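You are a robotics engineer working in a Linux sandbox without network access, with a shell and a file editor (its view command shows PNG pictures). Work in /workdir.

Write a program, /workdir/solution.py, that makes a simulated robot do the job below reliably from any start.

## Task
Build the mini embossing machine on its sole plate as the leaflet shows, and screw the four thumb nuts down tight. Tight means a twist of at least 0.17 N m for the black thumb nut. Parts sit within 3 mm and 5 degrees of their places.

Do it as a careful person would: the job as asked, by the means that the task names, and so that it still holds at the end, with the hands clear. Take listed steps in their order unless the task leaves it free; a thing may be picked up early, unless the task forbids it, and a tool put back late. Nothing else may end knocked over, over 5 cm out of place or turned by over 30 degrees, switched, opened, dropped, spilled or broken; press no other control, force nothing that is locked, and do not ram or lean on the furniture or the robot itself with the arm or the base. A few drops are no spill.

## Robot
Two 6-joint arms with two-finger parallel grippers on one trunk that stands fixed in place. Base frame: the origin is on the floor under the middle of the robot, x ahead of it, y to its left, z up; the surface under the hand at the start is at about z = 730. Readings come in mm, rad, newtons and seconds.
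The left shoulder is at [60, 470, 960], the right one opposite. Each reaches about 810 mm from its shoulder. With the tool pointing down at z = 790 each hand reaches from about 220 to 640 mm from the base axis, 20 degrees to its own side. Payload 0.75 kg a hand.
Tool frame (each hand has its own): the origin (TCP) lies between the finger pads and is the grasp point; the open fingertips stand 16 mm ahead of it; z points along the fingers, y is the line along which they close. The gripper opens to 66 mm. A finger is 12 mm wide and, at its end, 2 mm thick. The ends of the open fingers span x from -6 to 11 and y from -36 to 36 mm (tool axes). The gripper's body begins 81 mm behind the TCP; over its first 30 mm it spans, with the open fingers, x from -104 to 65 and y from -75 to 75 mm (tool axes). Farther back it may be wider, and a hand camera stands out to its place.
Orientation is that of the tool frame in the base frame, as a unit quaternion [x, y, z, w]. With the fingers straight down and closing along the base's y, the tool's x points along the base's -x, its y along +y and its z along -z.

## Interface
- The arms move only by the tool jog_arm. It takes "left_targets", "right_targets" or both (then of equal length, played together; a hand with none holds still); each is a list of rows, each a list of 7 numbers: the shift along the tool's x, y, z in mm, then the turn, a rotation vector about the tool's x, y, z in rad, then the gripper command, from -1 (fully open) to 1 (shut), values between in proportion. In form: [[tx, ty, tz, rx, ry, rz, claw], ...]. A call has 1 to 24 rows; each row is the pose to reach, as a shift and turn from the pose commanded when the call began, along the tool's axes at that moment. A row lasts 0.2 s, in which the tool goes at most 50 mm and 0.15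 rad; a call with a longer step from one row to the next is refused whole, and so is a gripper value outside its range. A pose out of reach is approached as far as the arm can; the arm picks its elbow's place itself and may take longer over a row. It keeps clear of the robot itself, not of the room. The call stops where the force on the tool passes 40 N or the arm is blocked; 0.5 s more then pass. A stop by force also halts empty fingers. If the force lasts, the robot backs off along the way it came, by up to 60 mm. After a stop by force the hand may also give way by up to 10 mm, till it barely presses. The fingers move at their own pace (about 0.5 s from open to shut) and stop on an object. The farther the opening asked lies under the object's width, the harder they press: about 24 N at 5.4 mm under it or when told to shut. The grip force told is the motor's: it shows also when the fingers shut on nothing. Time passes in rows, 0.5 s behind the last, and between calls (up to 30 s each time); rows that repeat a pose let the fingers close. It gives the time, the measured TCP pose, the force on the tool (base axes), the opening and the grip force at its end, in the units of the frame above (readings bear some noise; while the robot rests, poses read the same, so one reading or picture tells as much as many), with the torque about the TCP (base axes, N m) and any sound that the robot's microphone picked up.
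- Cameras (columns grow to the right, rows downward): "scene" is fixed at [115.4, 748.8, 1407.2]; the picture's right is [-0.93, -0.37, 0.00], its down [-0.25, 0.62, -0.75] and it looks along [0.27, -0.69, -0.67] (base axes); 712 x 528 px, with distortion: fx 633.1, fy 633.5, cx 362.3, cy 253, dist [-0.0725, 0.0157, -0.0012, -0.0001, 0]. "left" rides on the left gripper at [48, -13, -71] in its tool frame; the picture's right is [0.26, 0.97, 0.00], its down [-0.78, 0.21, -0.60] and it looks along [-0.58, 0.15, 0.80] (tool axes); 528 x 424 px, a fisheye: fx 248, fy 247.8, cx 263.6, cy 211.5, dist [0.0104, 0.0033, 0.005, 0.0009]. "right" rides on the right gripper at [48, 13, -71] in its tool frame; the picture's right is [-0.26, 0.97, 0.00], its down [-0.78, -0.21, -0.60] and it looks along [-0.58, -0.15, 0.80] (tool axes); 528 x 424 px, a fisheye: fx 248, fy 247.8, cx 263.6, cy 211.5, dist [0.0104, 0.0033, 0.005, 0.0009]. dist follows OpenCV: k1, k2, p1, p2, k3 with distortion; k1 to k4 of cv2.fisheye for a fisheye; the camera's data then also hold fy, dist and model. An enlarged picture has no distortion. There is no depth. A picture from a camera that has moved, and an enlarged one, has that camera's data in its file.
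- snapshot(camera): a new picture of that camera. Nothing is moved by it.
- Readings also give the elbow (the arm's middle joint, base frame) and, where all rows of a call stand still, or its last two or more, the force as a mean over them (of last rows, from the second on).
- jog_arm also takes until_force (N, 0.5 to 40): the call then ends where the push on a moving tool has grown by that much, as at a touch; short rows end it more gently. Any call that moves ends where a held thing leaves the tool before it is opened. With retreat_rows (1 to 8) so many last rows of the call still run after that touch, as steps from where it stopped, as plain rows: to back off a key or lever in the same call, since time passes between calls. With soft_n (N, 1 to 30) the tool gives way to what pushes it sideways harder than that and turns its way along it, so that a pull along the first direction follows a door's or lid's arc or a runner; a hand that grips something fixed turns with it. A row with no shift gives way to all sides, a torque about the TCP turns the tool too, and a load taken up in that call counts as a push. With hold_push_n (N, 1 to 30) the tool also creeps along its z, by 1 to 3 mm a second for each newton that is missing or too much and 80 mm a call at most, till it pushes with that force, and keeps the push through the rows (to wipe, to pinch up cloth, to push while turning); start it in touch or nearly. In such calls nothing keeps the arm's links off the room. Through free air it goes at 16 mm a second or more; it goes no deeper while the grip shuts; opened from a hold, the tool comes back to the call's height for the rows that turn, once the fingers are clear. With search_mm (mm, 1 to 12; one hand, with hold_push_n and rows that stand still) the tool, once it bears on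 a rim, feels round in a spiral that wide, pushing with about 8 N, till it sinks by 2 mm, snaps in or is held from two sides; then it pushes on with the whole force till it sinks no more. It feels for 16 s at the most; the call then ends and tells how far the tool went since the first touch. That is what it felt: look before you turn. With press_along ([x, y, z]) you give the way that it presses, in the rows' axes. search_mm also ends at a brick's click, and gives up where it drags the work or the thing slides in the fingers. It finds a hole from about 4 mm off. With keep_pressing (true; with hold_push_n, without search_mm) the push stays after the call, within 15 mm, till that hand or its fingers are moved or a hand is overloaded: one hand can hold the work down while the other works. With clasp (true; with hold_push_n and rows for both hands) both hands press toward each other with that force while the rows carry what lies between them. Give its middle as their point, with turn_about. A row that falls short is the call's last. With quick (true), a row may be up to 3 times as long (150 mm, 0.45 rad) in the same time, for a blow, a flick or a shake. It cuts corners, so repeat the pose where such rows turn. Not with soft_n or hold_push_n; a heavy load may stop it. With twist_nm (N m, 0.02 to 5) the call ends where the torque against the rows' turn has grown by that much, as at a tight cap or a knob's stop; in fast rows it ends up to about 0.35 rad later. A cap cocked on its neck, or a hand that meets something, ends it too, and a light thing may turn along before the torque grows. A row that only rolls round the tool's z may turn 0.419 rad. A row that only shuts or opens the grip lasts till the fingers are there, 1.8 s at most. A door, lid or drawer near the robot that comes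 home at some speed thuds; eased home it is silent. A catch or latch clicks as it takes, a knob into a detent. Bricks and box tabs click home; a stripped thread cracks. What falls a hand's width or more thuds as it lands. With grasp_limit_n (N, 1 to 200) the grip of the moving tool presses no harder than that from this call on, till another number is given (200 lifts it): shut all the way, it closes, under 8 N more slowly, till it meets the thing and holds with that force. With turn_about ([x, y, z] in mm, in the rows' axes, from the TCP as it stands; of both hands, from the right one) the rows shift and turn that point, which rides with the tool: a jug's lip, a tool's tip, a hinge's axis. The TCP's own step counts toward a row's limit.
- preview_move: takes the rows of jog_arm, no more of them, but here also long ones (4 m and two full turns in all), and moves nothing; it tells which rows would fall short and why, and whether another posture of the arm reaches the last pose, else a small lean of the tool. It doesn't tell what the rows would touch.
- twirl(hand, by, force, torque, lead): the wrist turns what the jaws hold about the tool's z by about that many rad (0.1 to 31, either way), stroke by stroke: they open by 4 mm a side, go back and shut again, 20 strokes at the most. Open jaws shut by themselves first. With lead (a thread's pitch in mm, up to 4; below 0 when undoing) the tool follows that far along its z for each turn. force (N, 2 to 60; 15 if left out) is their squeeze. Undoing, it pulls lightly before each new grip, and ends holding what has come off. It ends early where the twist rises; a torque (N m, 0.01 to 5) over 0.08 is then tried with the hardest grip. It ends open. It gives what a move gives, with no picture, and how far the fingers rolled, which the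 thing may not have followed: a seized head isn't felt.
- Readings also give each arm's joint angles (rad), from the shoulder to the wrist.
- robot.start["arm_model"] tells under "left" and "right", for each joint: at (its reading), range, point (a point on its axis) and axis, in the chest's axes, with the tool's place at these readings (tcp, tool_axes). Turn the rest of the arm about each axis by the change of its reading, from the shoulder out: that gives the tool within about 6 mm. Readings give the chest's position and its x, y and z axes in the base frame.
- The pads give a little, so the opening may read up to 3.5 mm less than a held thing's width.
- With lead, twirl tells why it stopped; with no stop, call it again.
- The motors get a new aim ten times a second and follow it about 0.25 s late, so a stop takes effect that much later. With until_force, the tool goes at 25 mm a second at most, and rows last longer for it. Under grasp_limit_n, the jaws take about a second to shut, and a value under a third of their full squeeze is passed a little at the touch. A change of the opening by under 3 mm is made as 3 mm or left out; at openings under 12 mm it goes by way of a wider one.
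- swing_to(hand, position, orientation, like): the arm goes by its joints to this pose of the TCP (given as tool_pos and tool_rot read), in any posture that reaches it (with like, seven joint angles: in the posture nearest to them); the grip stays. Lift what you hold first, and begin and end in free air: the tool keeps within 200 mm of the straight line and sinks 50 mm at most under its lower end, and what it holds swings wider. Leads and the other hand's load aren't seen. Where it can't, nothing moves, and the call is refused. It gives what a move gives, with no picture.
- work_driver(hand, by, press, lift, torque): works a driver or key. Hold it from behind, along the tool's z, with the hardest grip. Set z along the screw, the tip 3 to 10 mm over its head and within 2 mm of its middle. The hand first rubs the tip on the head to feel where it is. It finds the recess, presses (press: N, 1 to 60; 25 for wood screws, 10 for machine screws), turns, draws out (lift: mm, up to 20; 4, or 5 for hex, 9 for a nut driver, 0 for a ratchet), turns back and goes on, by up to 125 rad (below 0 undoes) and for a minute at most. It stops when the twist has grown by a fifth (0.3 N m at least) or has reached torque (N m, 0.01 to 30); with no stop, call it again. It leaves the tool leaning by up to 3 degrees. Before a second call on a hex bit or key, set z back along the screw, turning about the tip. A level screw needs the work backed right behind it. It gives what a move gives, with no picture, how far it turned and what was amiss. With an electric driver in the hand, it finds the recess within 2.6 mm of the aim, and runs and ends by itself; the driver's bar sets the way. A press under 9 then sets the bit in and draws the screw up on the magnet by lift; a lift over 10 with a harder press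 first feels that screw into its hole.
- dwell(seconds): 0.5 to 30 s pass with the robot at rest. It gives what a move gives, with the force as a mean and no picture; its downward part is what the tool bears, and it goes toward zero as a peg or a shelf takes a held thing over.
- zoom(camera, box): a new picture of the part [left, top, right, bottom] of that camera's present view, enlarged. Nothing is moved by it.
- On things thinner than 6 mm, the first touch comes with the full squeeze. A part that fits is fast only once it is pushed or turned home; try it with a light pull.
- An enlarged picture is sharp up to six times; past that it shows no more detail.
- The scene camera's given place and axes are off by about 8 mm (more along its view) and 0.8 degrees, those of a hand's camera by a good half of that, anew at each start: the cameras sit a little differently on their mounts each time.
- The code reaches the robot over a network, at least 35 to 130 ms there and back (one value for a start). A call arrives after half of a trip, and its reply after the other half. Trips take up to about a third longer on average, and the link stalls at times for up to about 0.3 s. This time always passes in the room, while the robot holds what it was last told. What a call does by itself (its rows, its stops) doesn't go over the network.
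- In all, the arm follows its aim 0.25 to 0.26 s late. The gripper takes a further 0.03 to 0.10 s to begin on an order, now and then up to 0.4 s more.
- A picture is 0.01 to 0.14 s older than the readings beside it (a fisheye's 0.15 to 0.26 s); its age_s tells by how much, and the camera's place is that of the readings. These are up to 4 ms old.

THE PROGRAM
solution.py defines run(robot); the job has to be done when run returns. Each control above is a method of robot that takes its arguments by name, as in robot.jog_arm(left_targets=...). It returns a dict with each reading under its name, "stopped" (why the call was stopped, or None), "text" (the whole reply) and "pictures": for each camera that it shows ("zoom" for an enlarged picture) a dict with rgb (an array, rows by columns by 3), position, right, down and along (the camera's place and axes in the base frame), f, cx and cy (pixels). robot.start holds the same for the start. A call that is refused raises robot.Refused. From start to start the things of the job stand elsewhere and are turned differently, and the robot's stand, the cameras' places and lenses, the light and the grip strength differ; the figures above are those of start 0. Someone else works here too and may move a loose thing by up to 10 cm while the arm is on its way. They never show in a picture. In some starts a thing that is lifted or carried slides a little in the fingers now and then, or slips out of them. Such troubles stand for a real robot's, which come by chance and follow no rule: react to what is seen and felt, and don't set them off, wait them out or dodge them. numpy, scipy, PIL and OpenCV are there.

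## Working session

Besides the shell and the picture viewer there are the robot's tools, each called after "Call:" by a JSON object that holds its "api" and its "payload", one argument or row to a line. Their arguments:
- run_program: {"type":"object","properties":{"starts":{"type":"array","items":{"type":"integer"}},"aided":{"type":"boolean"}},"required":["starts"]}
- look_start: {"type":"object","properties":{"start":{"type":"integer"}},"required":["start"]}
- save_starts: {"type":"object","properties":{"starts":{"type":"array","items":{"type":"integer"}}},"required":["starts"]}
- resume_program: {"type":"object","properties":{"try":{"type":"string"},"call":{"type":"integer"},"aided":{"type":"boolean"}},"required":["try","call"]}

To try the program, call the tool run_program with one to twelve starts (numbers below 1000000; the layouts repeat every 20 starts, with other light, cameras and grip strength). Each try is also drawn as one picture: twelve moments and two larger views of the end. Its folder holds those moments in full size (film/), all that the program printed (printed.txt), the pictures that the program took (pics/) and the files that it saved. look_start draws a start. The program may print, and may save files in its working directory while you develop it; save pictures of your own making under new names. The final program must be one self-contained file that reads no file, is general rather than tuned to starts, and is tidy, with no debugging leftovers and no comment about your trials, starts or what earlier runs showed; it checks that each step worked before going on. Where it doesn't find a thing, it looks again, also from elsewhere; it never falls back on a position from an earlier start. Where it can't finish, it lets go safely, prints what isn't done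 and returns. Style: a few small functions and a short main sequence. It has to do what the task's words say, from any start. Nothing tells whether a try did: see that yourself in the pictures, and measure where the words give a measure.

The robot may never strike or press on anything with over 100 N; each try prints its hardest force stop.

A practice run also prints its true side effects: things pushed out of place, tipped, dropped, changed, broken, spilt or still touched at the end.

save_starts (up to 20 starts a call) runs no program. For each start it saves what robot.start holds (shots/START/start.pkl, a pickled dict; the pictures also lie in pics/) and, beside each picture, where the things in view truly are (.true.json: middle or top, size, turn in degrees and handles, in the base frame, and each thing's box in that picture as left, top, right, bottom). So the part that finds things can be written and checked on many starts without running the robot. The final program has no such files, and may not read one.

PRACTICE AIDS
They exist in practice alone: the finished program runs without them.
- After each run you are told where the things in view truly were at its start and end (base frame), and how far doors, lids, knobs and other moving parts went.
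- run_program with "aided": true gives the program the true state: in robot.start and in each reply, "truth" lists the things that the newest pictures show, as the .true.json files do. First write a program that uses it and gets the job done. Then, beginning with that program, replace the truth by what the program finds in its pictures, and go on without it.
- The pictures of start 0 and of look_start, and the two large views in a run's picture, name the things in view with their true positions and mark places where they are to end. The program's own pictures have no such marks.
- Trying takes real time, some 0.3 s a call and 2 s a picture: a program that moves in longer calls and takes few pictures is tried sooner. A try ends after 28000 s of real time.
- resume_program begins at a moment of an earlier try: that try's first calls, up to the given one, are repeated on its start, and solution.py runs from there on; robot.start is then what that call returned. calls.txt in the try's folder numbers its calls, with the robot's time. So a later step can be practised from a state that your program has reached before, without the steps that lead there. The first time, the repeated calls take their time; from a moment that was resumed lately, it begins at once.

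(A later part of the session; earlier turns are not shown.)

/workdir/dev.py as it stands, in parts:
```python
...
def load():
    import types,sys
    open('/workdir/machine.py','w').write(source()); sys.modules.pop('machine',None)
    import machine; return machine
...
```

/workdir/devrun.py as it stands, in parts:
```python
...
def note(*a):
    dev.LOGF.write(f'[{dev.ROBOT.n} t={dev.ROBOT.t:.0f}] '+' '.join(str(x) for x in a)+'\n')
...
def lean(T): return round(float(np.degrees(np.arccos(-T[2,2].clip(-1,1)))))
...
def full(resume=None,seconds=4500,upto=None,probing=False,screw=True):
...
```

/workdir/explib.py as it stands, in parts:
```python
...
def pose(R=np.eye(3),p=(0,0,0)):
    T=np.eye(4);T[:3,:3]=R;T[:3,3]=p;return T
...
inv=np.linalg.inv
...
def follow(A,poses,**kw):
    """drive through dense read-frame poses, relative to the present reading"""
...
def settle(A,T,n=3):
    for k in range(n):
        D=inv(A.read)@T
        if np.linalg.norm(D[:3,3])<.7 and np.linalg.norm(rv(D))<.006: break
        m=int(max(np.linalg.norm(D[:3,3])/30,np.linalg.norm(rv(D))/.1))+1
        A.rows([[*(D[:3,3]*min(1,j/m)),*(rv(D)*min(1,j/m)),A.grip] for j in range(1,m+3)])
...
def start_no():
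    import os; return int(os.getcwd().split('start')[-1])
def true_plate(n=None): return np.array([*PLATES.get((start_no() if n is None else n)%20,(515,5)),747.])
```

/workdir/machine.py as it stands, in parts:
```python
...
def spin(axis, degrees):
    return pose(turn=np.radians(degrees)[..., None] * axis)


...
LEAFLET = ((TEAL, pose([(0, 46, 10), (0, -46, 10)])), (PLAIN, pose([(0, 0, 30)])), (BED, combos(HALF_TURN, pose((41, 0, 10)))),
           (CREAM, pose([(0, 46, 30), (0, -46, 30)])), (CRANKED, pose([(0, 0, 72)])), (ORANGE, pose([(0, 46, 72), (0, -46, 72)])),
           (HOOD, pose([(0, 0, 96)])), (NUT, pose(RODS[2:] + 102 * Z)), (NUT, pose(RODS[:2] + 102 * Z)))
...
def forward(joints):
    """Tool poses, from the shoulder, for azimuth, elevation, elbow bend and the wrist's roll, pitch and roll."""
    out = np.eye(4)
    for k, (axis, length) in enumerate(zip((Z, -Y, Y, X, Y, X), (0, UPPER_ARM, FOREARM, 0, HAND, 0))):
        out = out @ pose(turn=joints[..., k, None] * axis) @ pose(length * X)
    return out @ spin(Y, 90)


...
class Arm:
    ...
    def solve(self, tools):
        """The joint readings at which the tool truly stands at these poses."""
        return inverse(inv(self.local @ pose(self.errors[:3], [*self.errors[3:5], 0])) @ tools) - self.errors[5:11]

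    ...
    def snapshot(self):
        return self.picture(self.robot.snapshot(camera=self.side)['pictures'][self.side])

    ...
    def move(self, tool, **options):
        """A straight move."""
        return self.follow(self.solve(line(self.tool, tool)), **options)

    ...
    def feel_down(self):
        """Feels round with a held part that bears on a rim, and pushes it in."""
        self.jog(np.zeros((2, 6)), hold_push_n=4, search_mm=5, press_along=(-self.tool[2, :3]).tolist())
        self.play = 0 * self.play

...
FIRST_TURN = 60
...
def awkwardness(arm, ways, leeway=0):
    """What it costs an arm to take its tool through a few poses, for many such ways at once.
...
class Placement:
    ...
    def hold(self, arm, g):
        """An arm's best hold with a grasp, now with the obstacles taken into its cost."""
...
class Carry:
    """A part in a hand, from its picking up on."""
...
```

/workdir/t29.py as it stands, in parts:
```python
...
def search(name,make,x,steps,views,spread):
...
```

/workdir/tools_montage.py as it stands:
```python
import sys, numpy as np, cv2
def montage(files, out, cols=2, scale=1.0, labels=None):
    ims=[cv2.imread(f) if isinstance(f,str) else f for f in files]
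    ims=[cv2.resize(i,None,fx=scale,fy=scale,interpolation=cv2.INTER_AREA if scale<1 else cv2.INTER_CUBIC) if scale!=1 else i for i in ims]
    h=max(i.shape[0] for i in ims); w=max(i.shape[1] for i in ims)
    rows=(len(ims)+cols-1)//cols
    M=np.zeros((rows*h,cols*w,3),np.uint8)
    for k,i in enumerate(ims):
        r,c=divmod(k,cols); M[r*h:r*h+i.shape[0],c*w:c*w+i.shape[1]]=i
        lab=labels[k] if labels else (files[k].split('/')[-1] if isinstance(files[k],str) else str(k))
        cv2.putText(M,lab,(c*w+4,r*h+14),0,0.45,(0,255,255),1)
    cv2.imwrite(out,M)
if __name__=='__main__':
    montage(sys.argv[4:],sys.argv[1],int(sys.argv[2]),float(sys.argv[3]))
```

```bash
cd /workdir && cat devrun.py dev.py show.py sub.py solution.py; ls runs | tail -20
```

```text
"""helpers for dev solutions"""
import sys,os,time,traceback
import dev,machine as m,numpy as np
from machine import *
from explib import start_no
NAME={'teal bearing block':TEAL,'cream bearing block':CREAM,'orange bearing block':ORANGE,'plain steel roller':PLAIN,'roller with crank':CRANKED,'cream feed bed':BED,'teal machine hood':HOOD,'black thumb nut':NUT}
def guarded(f,seconds=1500):
    def run(robot):
        robot=dev.hook(m,robot,seconds); t0=time.time(); dev.LOGF=open('log.txt','w',buffering=1); dev.ROBOT=robot
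        try: f(robot)
        except BaseException as e:
            dev.LOGF.write(traceback.format_exc()); print('EXC',repr(e)[:150])
        finally:
            dev.save(); print('real',round(time.time()-t0),'cpu',round(time.process_time()))
    return run
def compare(b,n):
    out=[]; tr=[t for t in dev.things(n) if t['name'] in NAME]
    for p in b.loose:
        c=[t for t in tr if NAME[t['name']] is p.kind]; tilt=np.degrees(np.arccos(p.place[2,2].clip(-1,1)))
        if not c: continue
        t=min(c,key=lambda t:norm(t['at']-p.middle)); d=norm(t['at']-p.middle)
        if d>4 or p.share<.68 or min(abs(tilt-t['tilt']),abs(180-tilt-t['tilt']) if p.kind in(CREAM,) else 99)>7 and p.kind is not PLAIN: out.append(f'{p.kind.name[:6]} {p.share:.2f} d{d:.0f} tilt {tilt:.0f}/{t["tilt"]}')
    return len(b.loose),out

def note(*a):
    dev.LOGF.write(f'[{dev.ROBOT.n} t={dev.ROBOT.t:.0f}] '+' '.join(str(x) for x in a)+'\n')
def v6(T): v=vector(T); return np.r_[v[:3],np.degrees(v[3:])].round(1)
def lean(T): return round(float(np.degrees(np.arccos(-T[2,2].clip(-1,1)))))
def instrument():
    import builtins
    def wrap(o,name,after=None,before=None):
        f=getattr(o,name)
        def g(*a,**k):
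            if before: before(*a,**k)
            r=f(*a,**k)
            if after: after(r,*a,**k)
            return r
        setattr(o,name,g)
    def jog(r,arm,rows,**k):
        dev.ROBOT.grip=dev.ROBOT.last[arm.side+'_grasp_force']; t=dev.ROBOT.last.get('text',''); snd=[l for l in t.split('\n') if any(w in l.lower() for w in('sound','heard','thud','crack','click','short'))]
        note('   jog',arm.side[0],len(rows),'tip',apply(arm.tool,PAD).round(1),'lean',lean(arm.tool),'w',arm.width,'F',arm.force,'M',arm.moment,arm.stopped or '',*snd)
    wrap(m.Arm,'jog',jog)
    def fol(r,arm,path,pace=40,**k): dev.CTRL.append((dev.ROBOT.n,arm.side,bool(r),pace,arm.opening,*arm.before,path[-1].copy(),arm.joints.copy(),arm.play.copy(),len(path)))
    wrap(m.Arm,'follow',fol,lambda arm,*a,**k:setattr(arm,'before',(arm.joints.copy(),arm.play.copy())))
    def fit(r,p,shape,start,*a,**k):
        for e in dev.PICS[-3:]:
            if e['ref']() is p and r.evidence>e.get('evidence',-1e9): e.update(evidence=r.evidence,share=r.share,place=r.place,kind=[k for k in KINDS if k.shape is shape][:1])
    wrap(m,'fit',fit)
    wrap(m,'plan_pick',lambda r,b,part,seats: note('PICK',part.kind.name,part.middle.round(),f'share {part.share:.2f} tilt',lean(-part.place),r and (r[0].side,'lean',lean(r[1].tool),'w',float(r[3]),'open',float(r[1].opening),'cost',round(float(b.dev[0]),1),'seat' if b.dev[1].seat is not None else 'stop','skew',round(float(tilt(part.kind,r[1].place,part.place))))),lambda *a:dev.TAG.__setitem__(0,'confirm'))
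    wrap(m,'plan_put',lambda r,*a: note('PUT',r and (r.place[:3,3].round(),'lean',lean(r.tool),'seat' if r.seat is not None else 'stop')))
    wrap(m,'confirm',lambda r,b,arm,part: note(' confirm',v6(inv(part.place)@r.place),f"share {dev.PICS[-1]['share']:.2f}"))
    wrap(m.Carry,'measure',lambda r,c,g: note(' held',v6(inv(g[0])@c.held),f"share {dev.PICS[-1].get('share',0):.2f}"),lambda *a:dev.TAG.__setitem__(0,'held'))
    wrap(m,'inspect',lambda r,b,arm,kind,place: note(' inspect',v6(inv(place)@r.place),f'share {r.share:.2f}'),lambda *a:dev.TAG.__setitem__(0,'inspect'))
    wrap(m,'lower',lambda r,arm,tool: note(' lower',r,(arm.tool[:3,3]-tool[:3,3]).round(1)))
    wrap(m.Carry,'insert',lambda r,c,hold: note(' insert',r,v6(inv(hold.place)@c.arm.tool@c.held)))
    wrap(m.Arm,'feel_down',lambda r,arm: note(' FELT',[l for l in dev.ROBOT.last['text'].split('\n') if 'first touch' in l]))
    wrap(m,'screw_down',lambda r,*a: note(' screwed',r[1:]))
    wrap(m,'plan_stroke',lambda r,*a: note('STROKE',r[0].side,5*len(r[1])-5,'lean',lean(r[1][0])))
    wrap(m.Bench,'scan',None,lambda b,spot,*a,**k:(dev.TAG.__setitem__(0,'scan'),note('scan',np.round(spot),*[x.name for x in (a[0] if a else [])])))
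    def mark(b,*a):
        pr=builtins.print; builtins.print=note
        try: dev.checkpoint(dev.ROBOT,'',b); dev.save()
        finally: builtins.print=pr
    wrap(m,'move_part',None,mark)
    wrap(m.Bench,'survey',lambda r,b: note('SURVEY',*compare(b,start_no())))
    def say(*a):
        note('SAY',*a)
        if not a[0].startswith('Trying'): print(*a)
    m.print=say
def probe(bench,seat):
    arm,stroke=m.plan_stroke(bench,seat); k0=max(len(stroke)//2-6,0)
    hold=Hold(stroke[k0],STROKE_OPENING,None,None); above,near=way_in(arm,hold,bench.obstacles())
    bench.use(arm).travel(above); arm.look(); arm.opening=STROKE_OPENING
    arm.follow(arm.solve(np.vstack([line(arm.tool,near),line(near,hold.tool)])),pace=10); arm.settle(hold.tool,within=1.2); arm.grip(0)
    from explib import true_plate
    out=[]
    for k in range(k0,min(k0+13,len(stroke))):
        arm.follow(arm.solve(stroke[k:k+1])); mz=arm.moment[2]
        arm.snapshot(); t=[t for t in dev.ROBOT.last.get('truth',[]) if 'nut' in t['name'] and norm(np.array(t['centre'][:2])-true_plate()[:2]-seat[:2,3])<8]
        out.append(f"{mz:.2f}/{t[0]['yaw'] if t else 0:.0f}")
    note('PROBE',seat[:2,3],'lean',lean(arm.tool),'grip',dev.ROBOT.grip,*out)
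    withdraw(bench,arm,STROKE_OPENING,Part(NUT,seat))
def full(resume=None,seconds=4500,upto=None,probing=False,screw=True):
    def f(robot):
        instrument()
        if probing:
            tg=m.tighten
            def tighten(b,seat): tg(b,seat); probe(b,seat)
            m.tighten=tighten
        if not screw: m.tighten=lambda *a:None
        if upto: m.LEAFLET=m.LEAFLET[:upto]
        if resume:
            b=dev.restore(robot,*(resume[start_no()] if isinstance(resume,dict) else resume))
            for a in b.arms: a.update(robot.start) if a.side+'_tool_pos' in robot.start else None
            b.survey=lambda:None; cls=m.Bench; m.Bench=lambda r:b; b.__class__=cls
            del b.survey; cls.survey=lambda s:None
        m.run(robot); note('END'); print('sim',round(robot.t))
    return guarded(f,seconds)
import numpy as np,pickle
np.set_printoptions(precision=2,suppress=True,linewidth=200)
import glob
def source(): return ''.join(open(f).read() for f in sorted(glob.glob('/workdir/src/*.py')))
def load():
    import types,sys
    open('/workdir/machine.py','w').write(source()); sys.modules.pop('machine',None)
    import machine; return machine
class Fake:
    def __init__(s,n): s.start=pickle.load(open(f'/workdir/shots/{n}/start.pkl','rb'))


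import json,cv2,os,time,signal,traceback
class Proxy:
    """counts calls, so that logged pictures can be matched with pics/NNN_*.png"""
    def __init__(s,robot): s.r=robot; s.start=robot.start; s.Refused=robot.Refused; s.n=0; s.t=0; s.last=robot.start
    def __getattr__(s,name):
        def f(**kw):
            s.n+=1; out=getattr(s.r,name)(**kw); s.t=out.get('time_s',s.t); s.last=out; return out
        return f
PICS=[]; TAG=['']; CTRL=[]
def hook(m,robot,seconds):
    def stop(*a): raise SystemExit('watchdog')
    signal.signal(signal.SIGALRM,stop); signal.alarm(seconds)
    P=Proxy(robot)
    for name in ('snapshot','zoom'):
        def wrap(f,name=name):
            def g(arm,*a,**k):
                p=f(arm,*a,**k); p.n=P.n; p.file=f'{P.n:03d}_{"zoom" if name=="zoom" else arm.side}'
                PICS.append(dict(file=p.file,side=arm.side,tag=TAG[0],camera=p.camera,opening=arm.width,tool=arm.tool,joints=arm.joints,ref=__import__('weakref').ref(p))); return p
            return g
        setattr(m.Arm,name,wrap(getattr(m.Arm,name)))
    look=m.Arm.look
    def look2(arm):
        p=look(arm); PICS[-1].update(camera=p.camera,tool=arm.tool); return p
    m.Arm.look=look2
    return P
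def save(**extra): pickle.dump(dict(pics=[{k:v for k,v in p.items() if k!='ref'} for p in PICS],ctrl=CTRL,**extra),open('log.pkl','wb'))
def log(run):
    L=pickle.load(open(f'/workdir/runs/{run}/log.pkl','rb'))
    files=sorted([f[:-5] for f in glob.glob(f'/workdir/runs/{run}/pics/*.json') if '/000_' not in f and '.true' not in f],key=lambda f:int(f.split('/')[-1].split('_')[0]))
    assert len(files)>=len(L['pics']),(len(files),len(L['pics']))
    for e,f in zip(L['pics'],files[len(files)-len(L['pics']):]): e['path']=f; e['run']=run
    return L
def picture(m,e):
    f=e['path']; d=json.load(open(f+'.json')); d['rgb']=cv2.imread(f+'.png')[:,:,::-1].copy()
    p=m.Picture(d,e['camera']); p.entry=e; p.blockers=[(sh,e['tool']@m.pose(sg*e['opening']/2*m.Y)) for sg,sh in m.FINGERS.items()]; return p
def checkpoint(robot,name,state):
    import copyreg
    class P(pickle.Pickler):
        def persistent_id(s,o): return 'robot' if isinstance(o,Proxy) else None
    with open(f'state_{robot.n}.pkl','wb') as f: P(f).dump(state)
    print(f'[checkpoint {name}: call {robot.n}, t={robot.t:.0f}]')
def restore(robot,run,call):
    class U(pickle.Unpickler):
        def persistent_load(s,i): return robot
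    robot.n=call
    return U(open(f'/workdir/runs/{run}/state_{call}.pkl','rb')).load()
def things(n):
    from explib import true_plate
    out=[]
    for f in glob.glob(f'/workdir/shots/{n%20}/pics/*.true.json'):
        for t in json.load(open(f))['things']:
            if not any(o['name']==t['name'] and o['centre']==t['centre'] for o in out): out.append(t)
    for t in out: t['at']=np.array(t['centre'])-true_plate(n)
    return out
def draw(m,p,items,k=1,im=None,col=(0,0,255)):
    if im is None: im=cv2.resize(p.rgb[:,:,::-1],None,fx=k,fy=k,interpolation=cv2.INTER_CUBIC)
    for sh,T in items:
        i=sh.edges(m.apply(np.linalg.inv(T),p.camera[:3,3]))
        a,b=[(p.project(m.apply(T,sh.middles[i]+sg*sh.steps[i]*.3))+.5)*k-.5 for sg in(-1,1)]
        for u,v in zip(a,b):
            if np.abs(u).max()<5000 and np.abs(v).max()<5000: cv2.line(im,tuple((u*16).astype(int)),tuple((v*16).astype(int)),col,1,cv2.LINE_AA,4)
    return im
if __name__=='__main__': load()
"""show.py run:call[,call..] ... -> tmp/m.png with best fit drawn"""
import dev,sys; m=dev.load()
import cv2,numpy as np
from tools_montage import montage
ims=[];lab=[]
for a in sys.argv[1:]:
    run,calls=a.split(':'); L=dev.log(run)['pics']
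    for c in calls.split(','):
        es=[e for e in L if e['tag']==c and 'place' in e] if not c[0].isdigit() else [e for e in L if int(c.split('-')[0])<=int(e['file'].split('_')[0])<=int(c.split('-')[-1])]
        for e in es:
            p=dev.picture(m,e); ims.append(dev.draw(m,p,[(k.shape,e['place']) for k in e.get('kind',[])])); lab.append(f"{run[4:]} {e['file']} {e['tag']} {e.get('share',0):.2f}")
n=len(ims); cols=min(n,4 if n<9 else 5 if n<16 else 7)
montage(ims,'tmp/m.png',cols,min(1,1500/cols/528),lab)
def sub(f,a,b):
    f={'a':'a_geometry','b':'b_shapes','c':'c_pictures','d':'d_arm','e':'e_finding','f':'f_fitting','g':'g_bench','h':'h_planning','i':'i_moves','j':'j_main'}.get(f,f)
    if '.' not in f: f=f'/workdir/src/{f}.py'
    s=open(f).read(); assert s.count(a)==1,(f,s.count(a),a); open(f,'w').write(s.replace(a,b,1))
import sys; sys.path.insert(0,'/workdir')
from devrun import *
run=full(seconds=3300,screw=False)
022_start1
022_start11
022_start15
022_start18
022_start4
022_start5
022_start6
022_start7
023_start0
024_start0
024_start15
024_start6
025_start41
025_start42
025_start44
025_start45
025_start47
025_start51
025_start55
025_start58
```

```bash
cd /workdir && awk -F'[][ ]' '$2>=645 && $2<=680' runs/025_start45/log.txt | cut -c1-230
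```

```text
[645 t=913]    jog r 2 tip [ -29.6 -322.3   16. ] lean 8 w 40.6 F [-2.8 -0.8 -6.4] M [ 0.06 -0.29  0.03] 
[646 t=915]    jog r 1 tip [ -29.1 -322.8   16.4] lean 8 w 22.6 F [ 2.2  0.9 -0.5] M [0.   0.14 0.  ] 
[647 t=916]    jog r 6 tip [ -29.4 -322.5   62.4] lean 8 w 22.6 F [ 0.4 -1.5 -7.4] M [ 0.06 -0.28  0.01] 
[648 t=916]  held [-1.4 -0.1 -2.1  0.2  0.7 -0.1] share 0.78
[648 t=916] PUT (array([-28., -46., 109.]), 'lean', 8, 'seat')
[649 t=922]    jog r 23 tip [  -9.8 -107.1  155.8] lean 5 w 22.6 F [-13.9 -13.1  -2.1] M [-0.1   0.23 -0.05] 
[650 t=924]    jog r 7 tip [-27.3 -47.2 154.8] lean 8 w 22.6 F [ -9.  -11.9  -1.3] M [-0.24  0.13 -0.04] 
[651 t=925]    jog r 2 tip [-26.3 -45.2 140.4] lean 9 w 22.6 F [1.6 2.6 4.9] M [-0.27  0.16  0.01] 
[653 t=925]  held [-0.2 -0.   0.  -0.   0.4  0.1] share 0.71
[654 t=926]    jog r 2 tip [-27.2 -45.7 131.4] lean 9 w 22.6 F [15.3 17.5  0.3] M [-0.27  0.13  0.02] 
[655 t=927]    jog r 2 tip [-26.5 -45.9 132. ] lean 9 w 22.6 F [-1.9 -1.1 -5.5] M [0.07 0.03 0.03] 
[656 t=928]    jog r 2 tip [-26.3 -45.3 132.4] lean 9 w 22.6 F [ 5.1  5.7 -3.5] M [-0.26  0.11 -0.06] 
[657 t=929]    jog r 2 tip [-25.8 -45.4 130. ] lean 9 w 22.6 F [2.6 2.2 5.3] M [-0.21  0.23  0.03] 
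[658 t=930]    jog r 2 tip [-26.1 -44.9 126.9] lean 9 w 22.6 F [-13.2 -16.1  -1.3] M [ 0.27 -0.13 -0.02] 
[658 t=930]  lower True [ 0.3 -0.  -0.8]
[658 t=930]  insert True [ 0.2 -0.3 -0.8 -0.2  0.2 -0. ]
[659 t=933]    jog r 10 tip [-26.6 -46.6 127.8] lean 9 w 22.6 F [-12.2 -15.   -0.7] M [0.07 0.06 0.03] 
[660 t=934]    jog r 1 tip [-27.2 -46.  127.5] lean 9 w 28.7 F [ -8.3 -10.    0.1] M [0.07 0.05 0.06]  heard: thud, thud, thud, thud
[661 t=936]    jog r 7 tip [-37.1 -52.6 183.7] lean 9 w 28.7 F [ 7.1  8.2 -4.5] M [ 0.18 -0.16  0.09] 
[662 t=938]    jog r 1 tip [-37.2 -52.4 184.2] lean 9 w 65.5 F [-6.  -7.8 -2.8] M [ 0.08 -0.16 -0.02] 
[665 t=941]    jog r 10 tip [-36.6 -49.2 216.2] lean 24 w 65.5 F [13.  18.2  2.2] M [-0.15  0.21 -0.09] 
[668 t=946]    jog r 21 tip [-31.8 -58.5 206.2] lean 13 w 65.5 F [-15.4 -15.5  -5.2] M [ 0.1  -0.22  0.01] 
[669 t=950]    jog r 15 tip [-25.1 -55.6 218.5] lean 24 w 65.5 F [-12.   -9.4  -1.9] M [-0.1  -0.08  0.05] 
[671 t=950]  inspect [ 0.1 -0.5 -1.1  0.5 -1.1  0.7] share 0.24
[671 t=950] SAY Trying again: the thumb nut does not sit in its place.
[671 t=950] [checkpoint : call 671, t=950]
[671 t=950] scan [-28. -46.] thumb nut
[672 t=952]    jog r 7 tip [-31.1 -54.5 170.9] lean 23 w 65.5 F [14.8 14.7 -0.5] M [-0.26  0.16  0.11] 
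[674 t=952] scan [0 0] thumb nut
[675 t=955]    jog r 9 tip [ -12.2 -347.7  244. ] lean 14 w 65.5 F [12.5  5.6  0. ] M [ 0.13 -0.22 -0.05] 
[676 t=960]    jog l 21 tip [ 25.1 164.3 212. ] lean 16 w 65.5 F [-14.9  10.9  -4.2] M [-0.06 -0.12  0.01] 
[677 t=964]    jog l 16 tip [-15.3   5.6 173.4] lean 24 w 65.5 F [-12.9  19.9  -3.5] M [-0.24  0.02 -0.04] 
[678 t=964] scan [0 0] thumb nut
[679 t=965]    jog l 5 tip [-24.4  41.6 171.2] lean 35 w 65.5 F [ 11.3 -14.6  -0.7] M [0.31 0.17 0.06] 
```

```bash
cd /workdir && export OPENBLAS_NUM_THREADS=1; awk -F'[][ ]' '$2>=590 && $2<=610' runs/025_start55/log.txt | cut -c1-230; python3 show.py 025_start45:648-671 025_start55:585-609
```

```text
[590 t=808]    jog r 2 tip [ 27.5  45.1 125.6] lean 37 w 22.8 F [-20.1 -20.4   0.1] M [ 0.08 -0.23 -0.09] 
[591 t=810]    jog r 2 tip [ 29.7  47.8 129.2] lean 38 w 22.8 F [ 5.3  6.2 -0.9] M [-0.26  0.21  0.12] 
[592 t=810]    jog r 2 tip [ 29.   46.7 127. ] lean 38 w 22.8 F [18.  18.4 -1.6] M [ 0.08 -0.19 -0.04] 
[593 t=812]    jog r 2 tip [ 28.6  46.1 126.3] lean 38 w 22.8 F [16.4 15.4 -2. ] M [-0.08  0.19  0.07] 
[594 t=812]    jog r 2 tip [ 28.6  46.6 127.2] lean 38 w 22.8 F [12.5 14.3 -2.3] M [-0.21  0.15  0.05] 
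[595 t=814]    jog r 2 tip [ 28.8  46.  127. ] lean 38 w 22.8 F [-5.2 -4.  -5.6] M [ 0.2  -0.16 -0.1 ] 
[596 t=814]    jog r 2 tip [ 29.5  46.9 125.2] lean 38 w 22.8 F [4.9 5.4 4.5] M [-0.28  0.18  0.09] 
[597 t=816]    jog r 2 tip [ 29.5  47.2 125.2] lean 38 w 22.8 F [4.1 2.9 6.9] M [-0.29  0.22  0.12] 
[597 t=816]  lower True [0.8 0.5 2.2]
[597 t=816]  insert True [ 0.9 -0.7  2.2 -0.1 -0.4 -0.2]
[598 t=818]    jog r 9 tip [ 32.   45.3 125.3] lean 38 w 22.8 F [-14.  -24.7   2.5] M [ 0.3  -0.07  0.21] 
[599 t=819]    jog r 1 tip [ 30.5  45.3 118.4] lean 38 w 29.7 F [-10.1 -18.7   1.1] M [ 0.16 -0.15  0.12]  heard: thud
[600 t=821]    jog r 8 tip [  9.6  39.6 184.3] lean 38 w 29.7 F [-1.2 -4.4 -7.4] M [ 0.22 -0.18  0.13] 
[601 t=823]    jog r 1 tip [  9.4  40.2 186.6] lean 38 w 65.8 F [ 7.9 14.3 -2.1] M [0.07 0.06 0.07] 
[604 t=827]    jog r 17 tip [ 19.2  20.8 218.7] lean 37 w 65.8 F [14.  15.  -0.7] M [-0.13 -0.03  0.02] 
[607 t=829]    jog r 5 tip [ 11.7 -18.7 203.2] lean 61 w 65.8 F [14.4 10.7 -4. ] M [0.   0.14 0.35] 
[609 t=829]  inspect [ 1.3 -2.3 14.7 -0.8 -0.6 -2.2] share 0.35
[609 t=829] SAY Trying again: the thumb nut does not sit in its place.
[609 t=829] [checkpoint : call 609, t=829]
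[609 t=829] scan [31. 46.] thumb nut
[610 t=832]    jog r 11 tip [ -16.2 -350.7  244.7] lean 12 w 65.8 F [13.2  4.4  0.3] M [ 0.15 -0.29 -0.03] 
```

View /workdir/tmp/m.png

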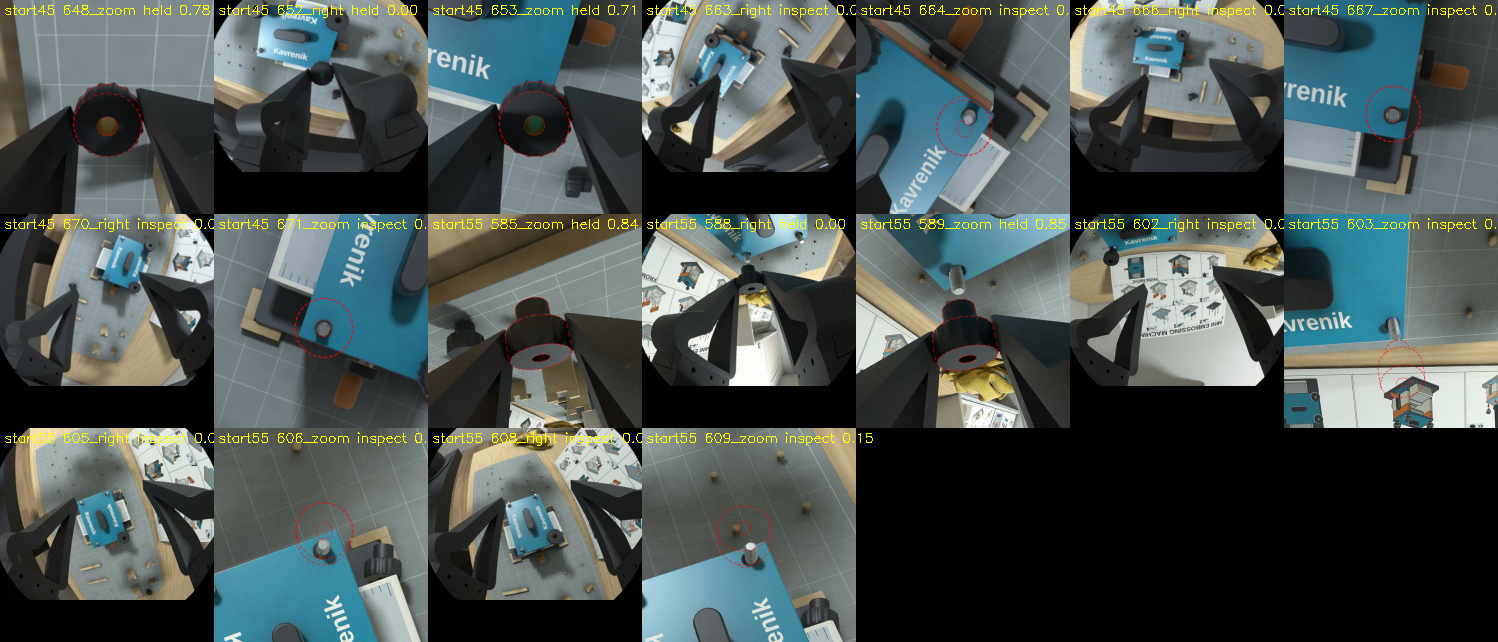

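```bash
cd /workdir && cat > t60.py <<'EOF'
import glob,re,sys,dev,numpy as np
m=dev.load()
for d in sorted(glob.glob('runs/025_*')):
    L=open(d+'/log.txt').read().split('\n'); C={c[0]:c for c in dev.log(d[5:])['ctrl']}
    nut=False
    for i,l in enumerate(L):
        if 'PICK' in l: nut='nut' in l
        if nut and ' insert ' in l:
            tips=lambda s:np.array(re.search(r'tip \[(.*?)\]',s).group(1).split(),float)
            prev=[x for x in L[:i] if '   jog' in x][-1]; nx=[x for x in L[i:] if '   jog' in x][:2]
            n=int(re.match(r'\[(\d+)',nx[0]).group(1)); c=C[n]
            ang=m.gap(m.forward(c[5]),m.forward(c[8]))[1]
            ins=[x for x in L[i:] if 'inspect' in x][0]
            held=[x for x in L[:i] if ' held' in x][-2:]
            print(d[-2:],n,l.split('insert')[1][:30],'lean',re.search(r'lean (\d+)',prev).group(1),'turn %3.0f'%ang,'d',(tips(nx[0])-tips(prev)).round(1),'open',(tips(nx[1])-tips(nx[0])).round(1),'|',ins.split('inspect')[1][:18],ins[-4:],'thud'*('thud' in nx[1]))
EOF
python3 t60.py
```

```text
41 566  True [ 1.4  0.6  2.5 -0.1 -0. lean 46 turn  59 d [ 0.8 -1.7 -2.9] open [-0.4  0.5 -0.5] |  [ 0.7 -2.1  4.3   0.79 
41 596  True [ 0.1 -0.7 -1.1 -0.1 -0. lean 30 turn  84 d [ 0.5 -0.4  0.2] open [-0.2 -0.2  1.2] |  [-0.4  1.6  3.6 - 0.77 
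41 623  True [ 1.1 -0.8  2.8 -0.4 -0. lean 16 turn  95 d [ 0.  -1.4 -4.2] open [0.  0.  0.1] |  [-0.1 -1.5  4.    0.75 
41 650  True [-0.3  0.  -1.9 -0.2  0. lean 68 turn  69 d [ 0.3 -0.5 -0.5] open [-0.1  0.  -0.2] |  [ 0.9  0.8  3.  - 0.79 
42 635  True [ 0.6 -0.1  1.5 -0.1 -0. lean 31 turn  82 d [ 1.6 -1.1 -1. ] open [-0.4 -0.8 -3.5] |  [ 0.5 -1.8  4.    0.77 
42 694  True [ 0.6 -0.2  1.2  0.   0. lean 24 turn  71 d [-0.3 -0.7 -2.8] open [0.7 0.4 0.5] |  [-0.4  1.1  4.  - 0.75 
42 725  True [ 0.5 -0.3 -0.  -0.2  0. lean 16 turn  85 d [-1.9  0.7  1.8] open [ 0.3  0.1 -0.4] |  [-0.5  1.1  3.8 - 0.76 
42 755  True [-0.3  0.   0.9 -0.2 -0. lean 38 turn  67 d [ 0.7  0.1 -1.7] open [-1.  -0.5 -0.4] |  [ 0.7 -1.4  3.6   0.85 
44 602  True [ 0.6 -0.1  0.6 -0.6  0. lean 68 turn  64 d [ 2.1 -0.4 -3. ] open [ 0.3 -0.3  0.1] |  [ 1.  -0.6  2.8   0.80 
44 633  True [-1.  -0.7 -0.5  0.   0. lean 23 turn  74 d [ 0.3 -1.1 -0.3] open [ 0.4 -0.2  0.2] |  [-0.1  1.2  3.6 - 0.71 
44 664  True [ 0.1 -0.   0.8  0.1 -0. lean 10 turn  84 d [ 0.  -0.8 -1.3] open [-1.9  0.  -0.1] |  [ 0.1  1.6  2.7   0.81 
44 693  True [ 0.8 -0.2  0.7 -0.3 -0. lean 15 turn  99 d [ 0.3  1.  -2.3] open [-0.6 -0.4  0.5] |  [ 0.4  0.3  4.2 - 0.81 
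45 590  False [-2.6  0.9  4.5  0.2  0 lean 24 turn   1 d [-1.2 -1.4  5.2] open [-0.7 -1.  12.3] |  [-0.9  0.9  3.9 - 0.72 
45 600  True [-0.5 -0.6 -0.2  0.   0. lean 23 turn  61 d [ 0.9 -0.6 -0.4] open [-1.4 -0.7 -1. ] |  [-0.9  0.9  3.9 - 0.72 
45 630  True [ 1.2 -1.   1.7 -0.2 -0. lean 45 turn  75 d [-0.7 -1.4 -2.5] open [-1.  -2.1 -3. ] |  [ 1.4 -1.8  3.5   0.80 
45 659  True [ 0.2 -0.3 -0.8 -0.2  0. lean 9 turn  70 d [-0.5 -1.7  0.9] open [-0.6  0.6 -0.3] |  [ 0.1 -0.5 -1.1   0.24 thud
45 1404  True [-0.1 -0.4 -0.4  0.1  0. lean 59 turn  65 d [ 1.3  1.2 -0.4] open [-0.5 -0.7 -2.5] |  [-0.6 -0.3  2.5   0.77 
47 562  True [ 0.5  0.1 -0.4  0.   0. lean 30 turn  82 d [ 1.4 -0.8 -0.2] open [-0.7 -0.6 -2.9] |  [ 0.6 -2.   3.8   0.74 
47 618  True [ 0.2  0.2 -0.   0.1  0. lean 23 turn  78 d [ 1.1 -1.1  0.5] open [ 0.   2.  -0.5] |  [-0.5  0.8  4.1 - 0.75 
47 650  True [-0.6  0.4  0.6  0.   0. lean 15 turn  86 d [-0.1  0.  -2.4] open [-1.9  0.1 -0.8] |  [-0.6  1.4  3.7 - 0.74 
47 679  True [ 0.7 -0.2  1.5 -0.1 -0. lean 38 turn  66 d [ 0.7 -1.2 -2.7] open [ 0.4 -2.  -1.9] |  [ 1.2 -2.   3.4   0.83 
51 520  True [ 0.1  0.4  0.6 -0.1 -0. lean 16 turn  94 d [ 1.2 -0.9 -2.1] open [-0.7 -0.6  0.6] |  [ 0.1  0.4  4.6   0.77 
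51 549  True [-0.1  0.6 -0.8 -0.1  0. lean 38 turn  63 d [ 0.9 -0.6 -0.5] open [ 0.9 -0.3  0.7] |  [ 1.  -1.9  3.1   0.81 
51 579  True [ 0.5 -0.1  0.6  0.2  0. lean 8 turn 119 d [ 0.4 -2.2 -2.2] open [0.4 0.2 1.6] |  [-1.1 -2.4  2.1 - 0.70 
51 610  True [-0.5  0.  -0.2  0.2 -0. lean 30 turn  87 d [ 0.7 -0.4 -1.4] open [-1.6  0.8 -0.2] |  [ 0.   1.8  3.7 - 0.85 
55 553  False [-1.1 -0.1  5.4  0.3  0 lean 46 turn   1 d [-2.8 -2.3  1.2] open [  3.3 -91.8  21.9] |  [-1.2  0.9  4.8 - 0.78 
55 567  True [-0.1 -0.2  0.5  0.1  0. lean 46 turn  62 d [ 0.2  0.3 -1.2] open [-1.  -0.6 -5.8] |  [-1.2  0.9  4.8 - 0.78 
55 598  True [ 0.9 -0.7  2.2 -0.1 -0. lean 38 turn  61 d [ 2.5 -1.9  0.1] open [-1.5  0.  -6.9] |  [ 1.3 -2.3 14.7 - 0.35 thud
55 745  True [-0.6  0.3  0.6  0.1  0. lean 37 turn  61 d [ 1.   0.1 -1.2] open [ 1.  -0.6  0.6] |  [ 0.6 -1.5  3.7   0.83 
55 862  True [ 0.9  1.   0.1  0.1 -0. lean 16 turn  76 d [-0.2 -0.2 -2.6] open [ 0.4 -0.4  0. ] |  [ 0.3  0.7  2.  - 0.82 
58 559  True [ 0.5 -0.6 -1.   0.   0. lean 23 turn  85 d [0.  1.7 2.6] open [-0.1  0.3 -0.3] |  [ 0.3  0.8  4.3 - 0.77 
58 590  True [ 0.5  0.3  1.6 -0.2 -0. lean 38 turn  71 d [-0.1 -0.6 -2.5] open [-0.6 -1.5 -4.3] |  [ 0.5 -0.8  3.8   0.81 
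58 621  True [ 0.2 -0.8  0.7  0.1 -0. lean 8 turn 120 d [-0.9  1.1 -2.3] open [0.  0.1 0.1] |  [-0.9 -0.8  3.6   0.77 
58 653  True [-0.7 -0.4 -1.2  0.1  0. lean 31 turn  86 d [ 0.2  0.3 -0.2] open [-0.2 -1.  -2.3] |  [ 0.1  1.3  3.4 - 0.80 
```

```bash
cd /workdir && grep -h FELT runs/025_*/log.txt | cut -c1-330 | awk 'NR%3==1'; grep -i -B1 -A3 "search" runs/025_start41/calls.txt | head -20 | cut -c1-400
```

```text
[298 t=372]  FELT ['the left tool went since the first touch: [-1.3, 2.0, 0.4]']
[501 t=698]  FELT ['the right tool went since the first touch: [-2.3, -1.5, -2.5]']
[401 t=520]  FELT ['the left tool went since the first touch: [-3.8, 1.0, -47.8]']
[331 t=435]  FELT ['the right tool went since the first touch: [0.5, -2.1, -2.2]']
[181 t=240]  FELT ['the left tool went since the first touch: [-2.1, 2.9, -43.4]']
[349 t=499]  FELT ['the left tool went since the first touch: [0.3, -0.1, -60.1]']
[276 t=370]  FELT ['the left tool went since the first touch: [-3.5, 3.8, -8.3]']
[373 t=478]  FELT ['the right tool went since the first touch: [0.0, -0.6, -58.9]']
[205 t=233]  FELT ['the left tool went since the first touch: [-2.4, 2.5, -81.1]']
[522 t=730]  FELT ['the right tool went since the first touch: [-2.1, -2.1, -2.2]']
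[387 t=548]  FELT ['the right tool went since the first touch: [-1.1, -2.7, -74.0]']
```

```bash
cd /workdir && cat explib.py | grep -n "def true_plate" -A8; cat > solution.py <<'EOF'
import sys; sys.path.insert(0,'/workdir')
from devrun import *
from explib import true_plate
rng=np.random.default_rng(start_no()); K=[0]
def truth(arm,hold,tag):
    arm.snapshot(); ts=[t for t in dev.ROBOT.last.get('truth',[]) if 'nut' in t['name']]
    ts=[(np.array(t['centre'])-true_plate()-hold.seat[:3,3]*[1,1,0]-10.5*Z,t) for t in ts]
    c,t=min(ts,key=lambda e:norm(e[0]-108*Z)) if ts else (0*Z,{})
    note('TRUE',tag,c.round(1),t.get('tilt'),'model',((arm.tool@hold.held)[:3,3]-hold.seat[:3,3]*[1,1,0]).round(1))
def insert(self,hold):
    arm=self.arm; import types
    h=types.SimpleNamespace(seat=hold.seat,held=self.held)
    fresh=getattr(self,'tried',0)==0; self.tried=1
    off=0*Z
    if fresh:
        a=rng.uniform(0,6.28); off=[2,3,0,4][K[0]%4]*np.array([np.cos(a),np.sin(a),0]); K[0]+=1
    variant=start_no()%2
    tool=pose(off)@hold.tool
    mouth=pose(5*Z)@tool
    arm.move(pose(3*Z)@mouth,pace=15); arm.settle(mouth,within=.7)
    note('VARIANT',variant,off.round(1),'lean',lean(tool)); truth(arm,h,'mouth')
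    if variant==0:
        arm.move(pose(-3.5*Z)@tool,pace=6); truth(arm,h,'low'); place=pose(off-3.5*Z)@hold.place
    else:
        arm.move(tool,pace=6); truth(arm,h,'low'); arm.feel_down(); note(dev.ROBOT.last['text'][:300].replace('\n',' | ')); truth(arm,h,'felt')
        place=hold.place.copy(); place[:3,3]=(arm.tool@self.held)[:3,3]-2*Z
    tools=place@spin(Z,-np.arange(0,2*FIRST_TURN+1,5))@inv(self.held)
    reach=np.r_[np.isfinite(awkwardness(arm,np.array([tools[:-1],tools[1:]]))),False]
    arm.follow(arm.solve(tools[:FIRST_TURN//5+1+reach[FIRST_TURN//5:].argmin()])); truth(arm,h,'turned')
    end=arm.tool; arm.move(pose(8*Z)@end,pace=6); rise=arm.tool[2,3]-end[2,3]; truth(arm,h,'pulled'); note('RISE',round(rise,1))
    if rise>4: return False
    arm.move(end); truth(arm,h,'back')
    return True
m.Carry.insert=insert; m.Carry.start_thread=lambda *a:None
m.LEAFLET=m.LEAFLET[-2:]
run=full(seconds=1200,screw=False)
EOF
```

```text
110:def true_plate(n=None): return np.array([*PLATES.get((start_no() if n is None else n)%20,(515,5)),747.])
```

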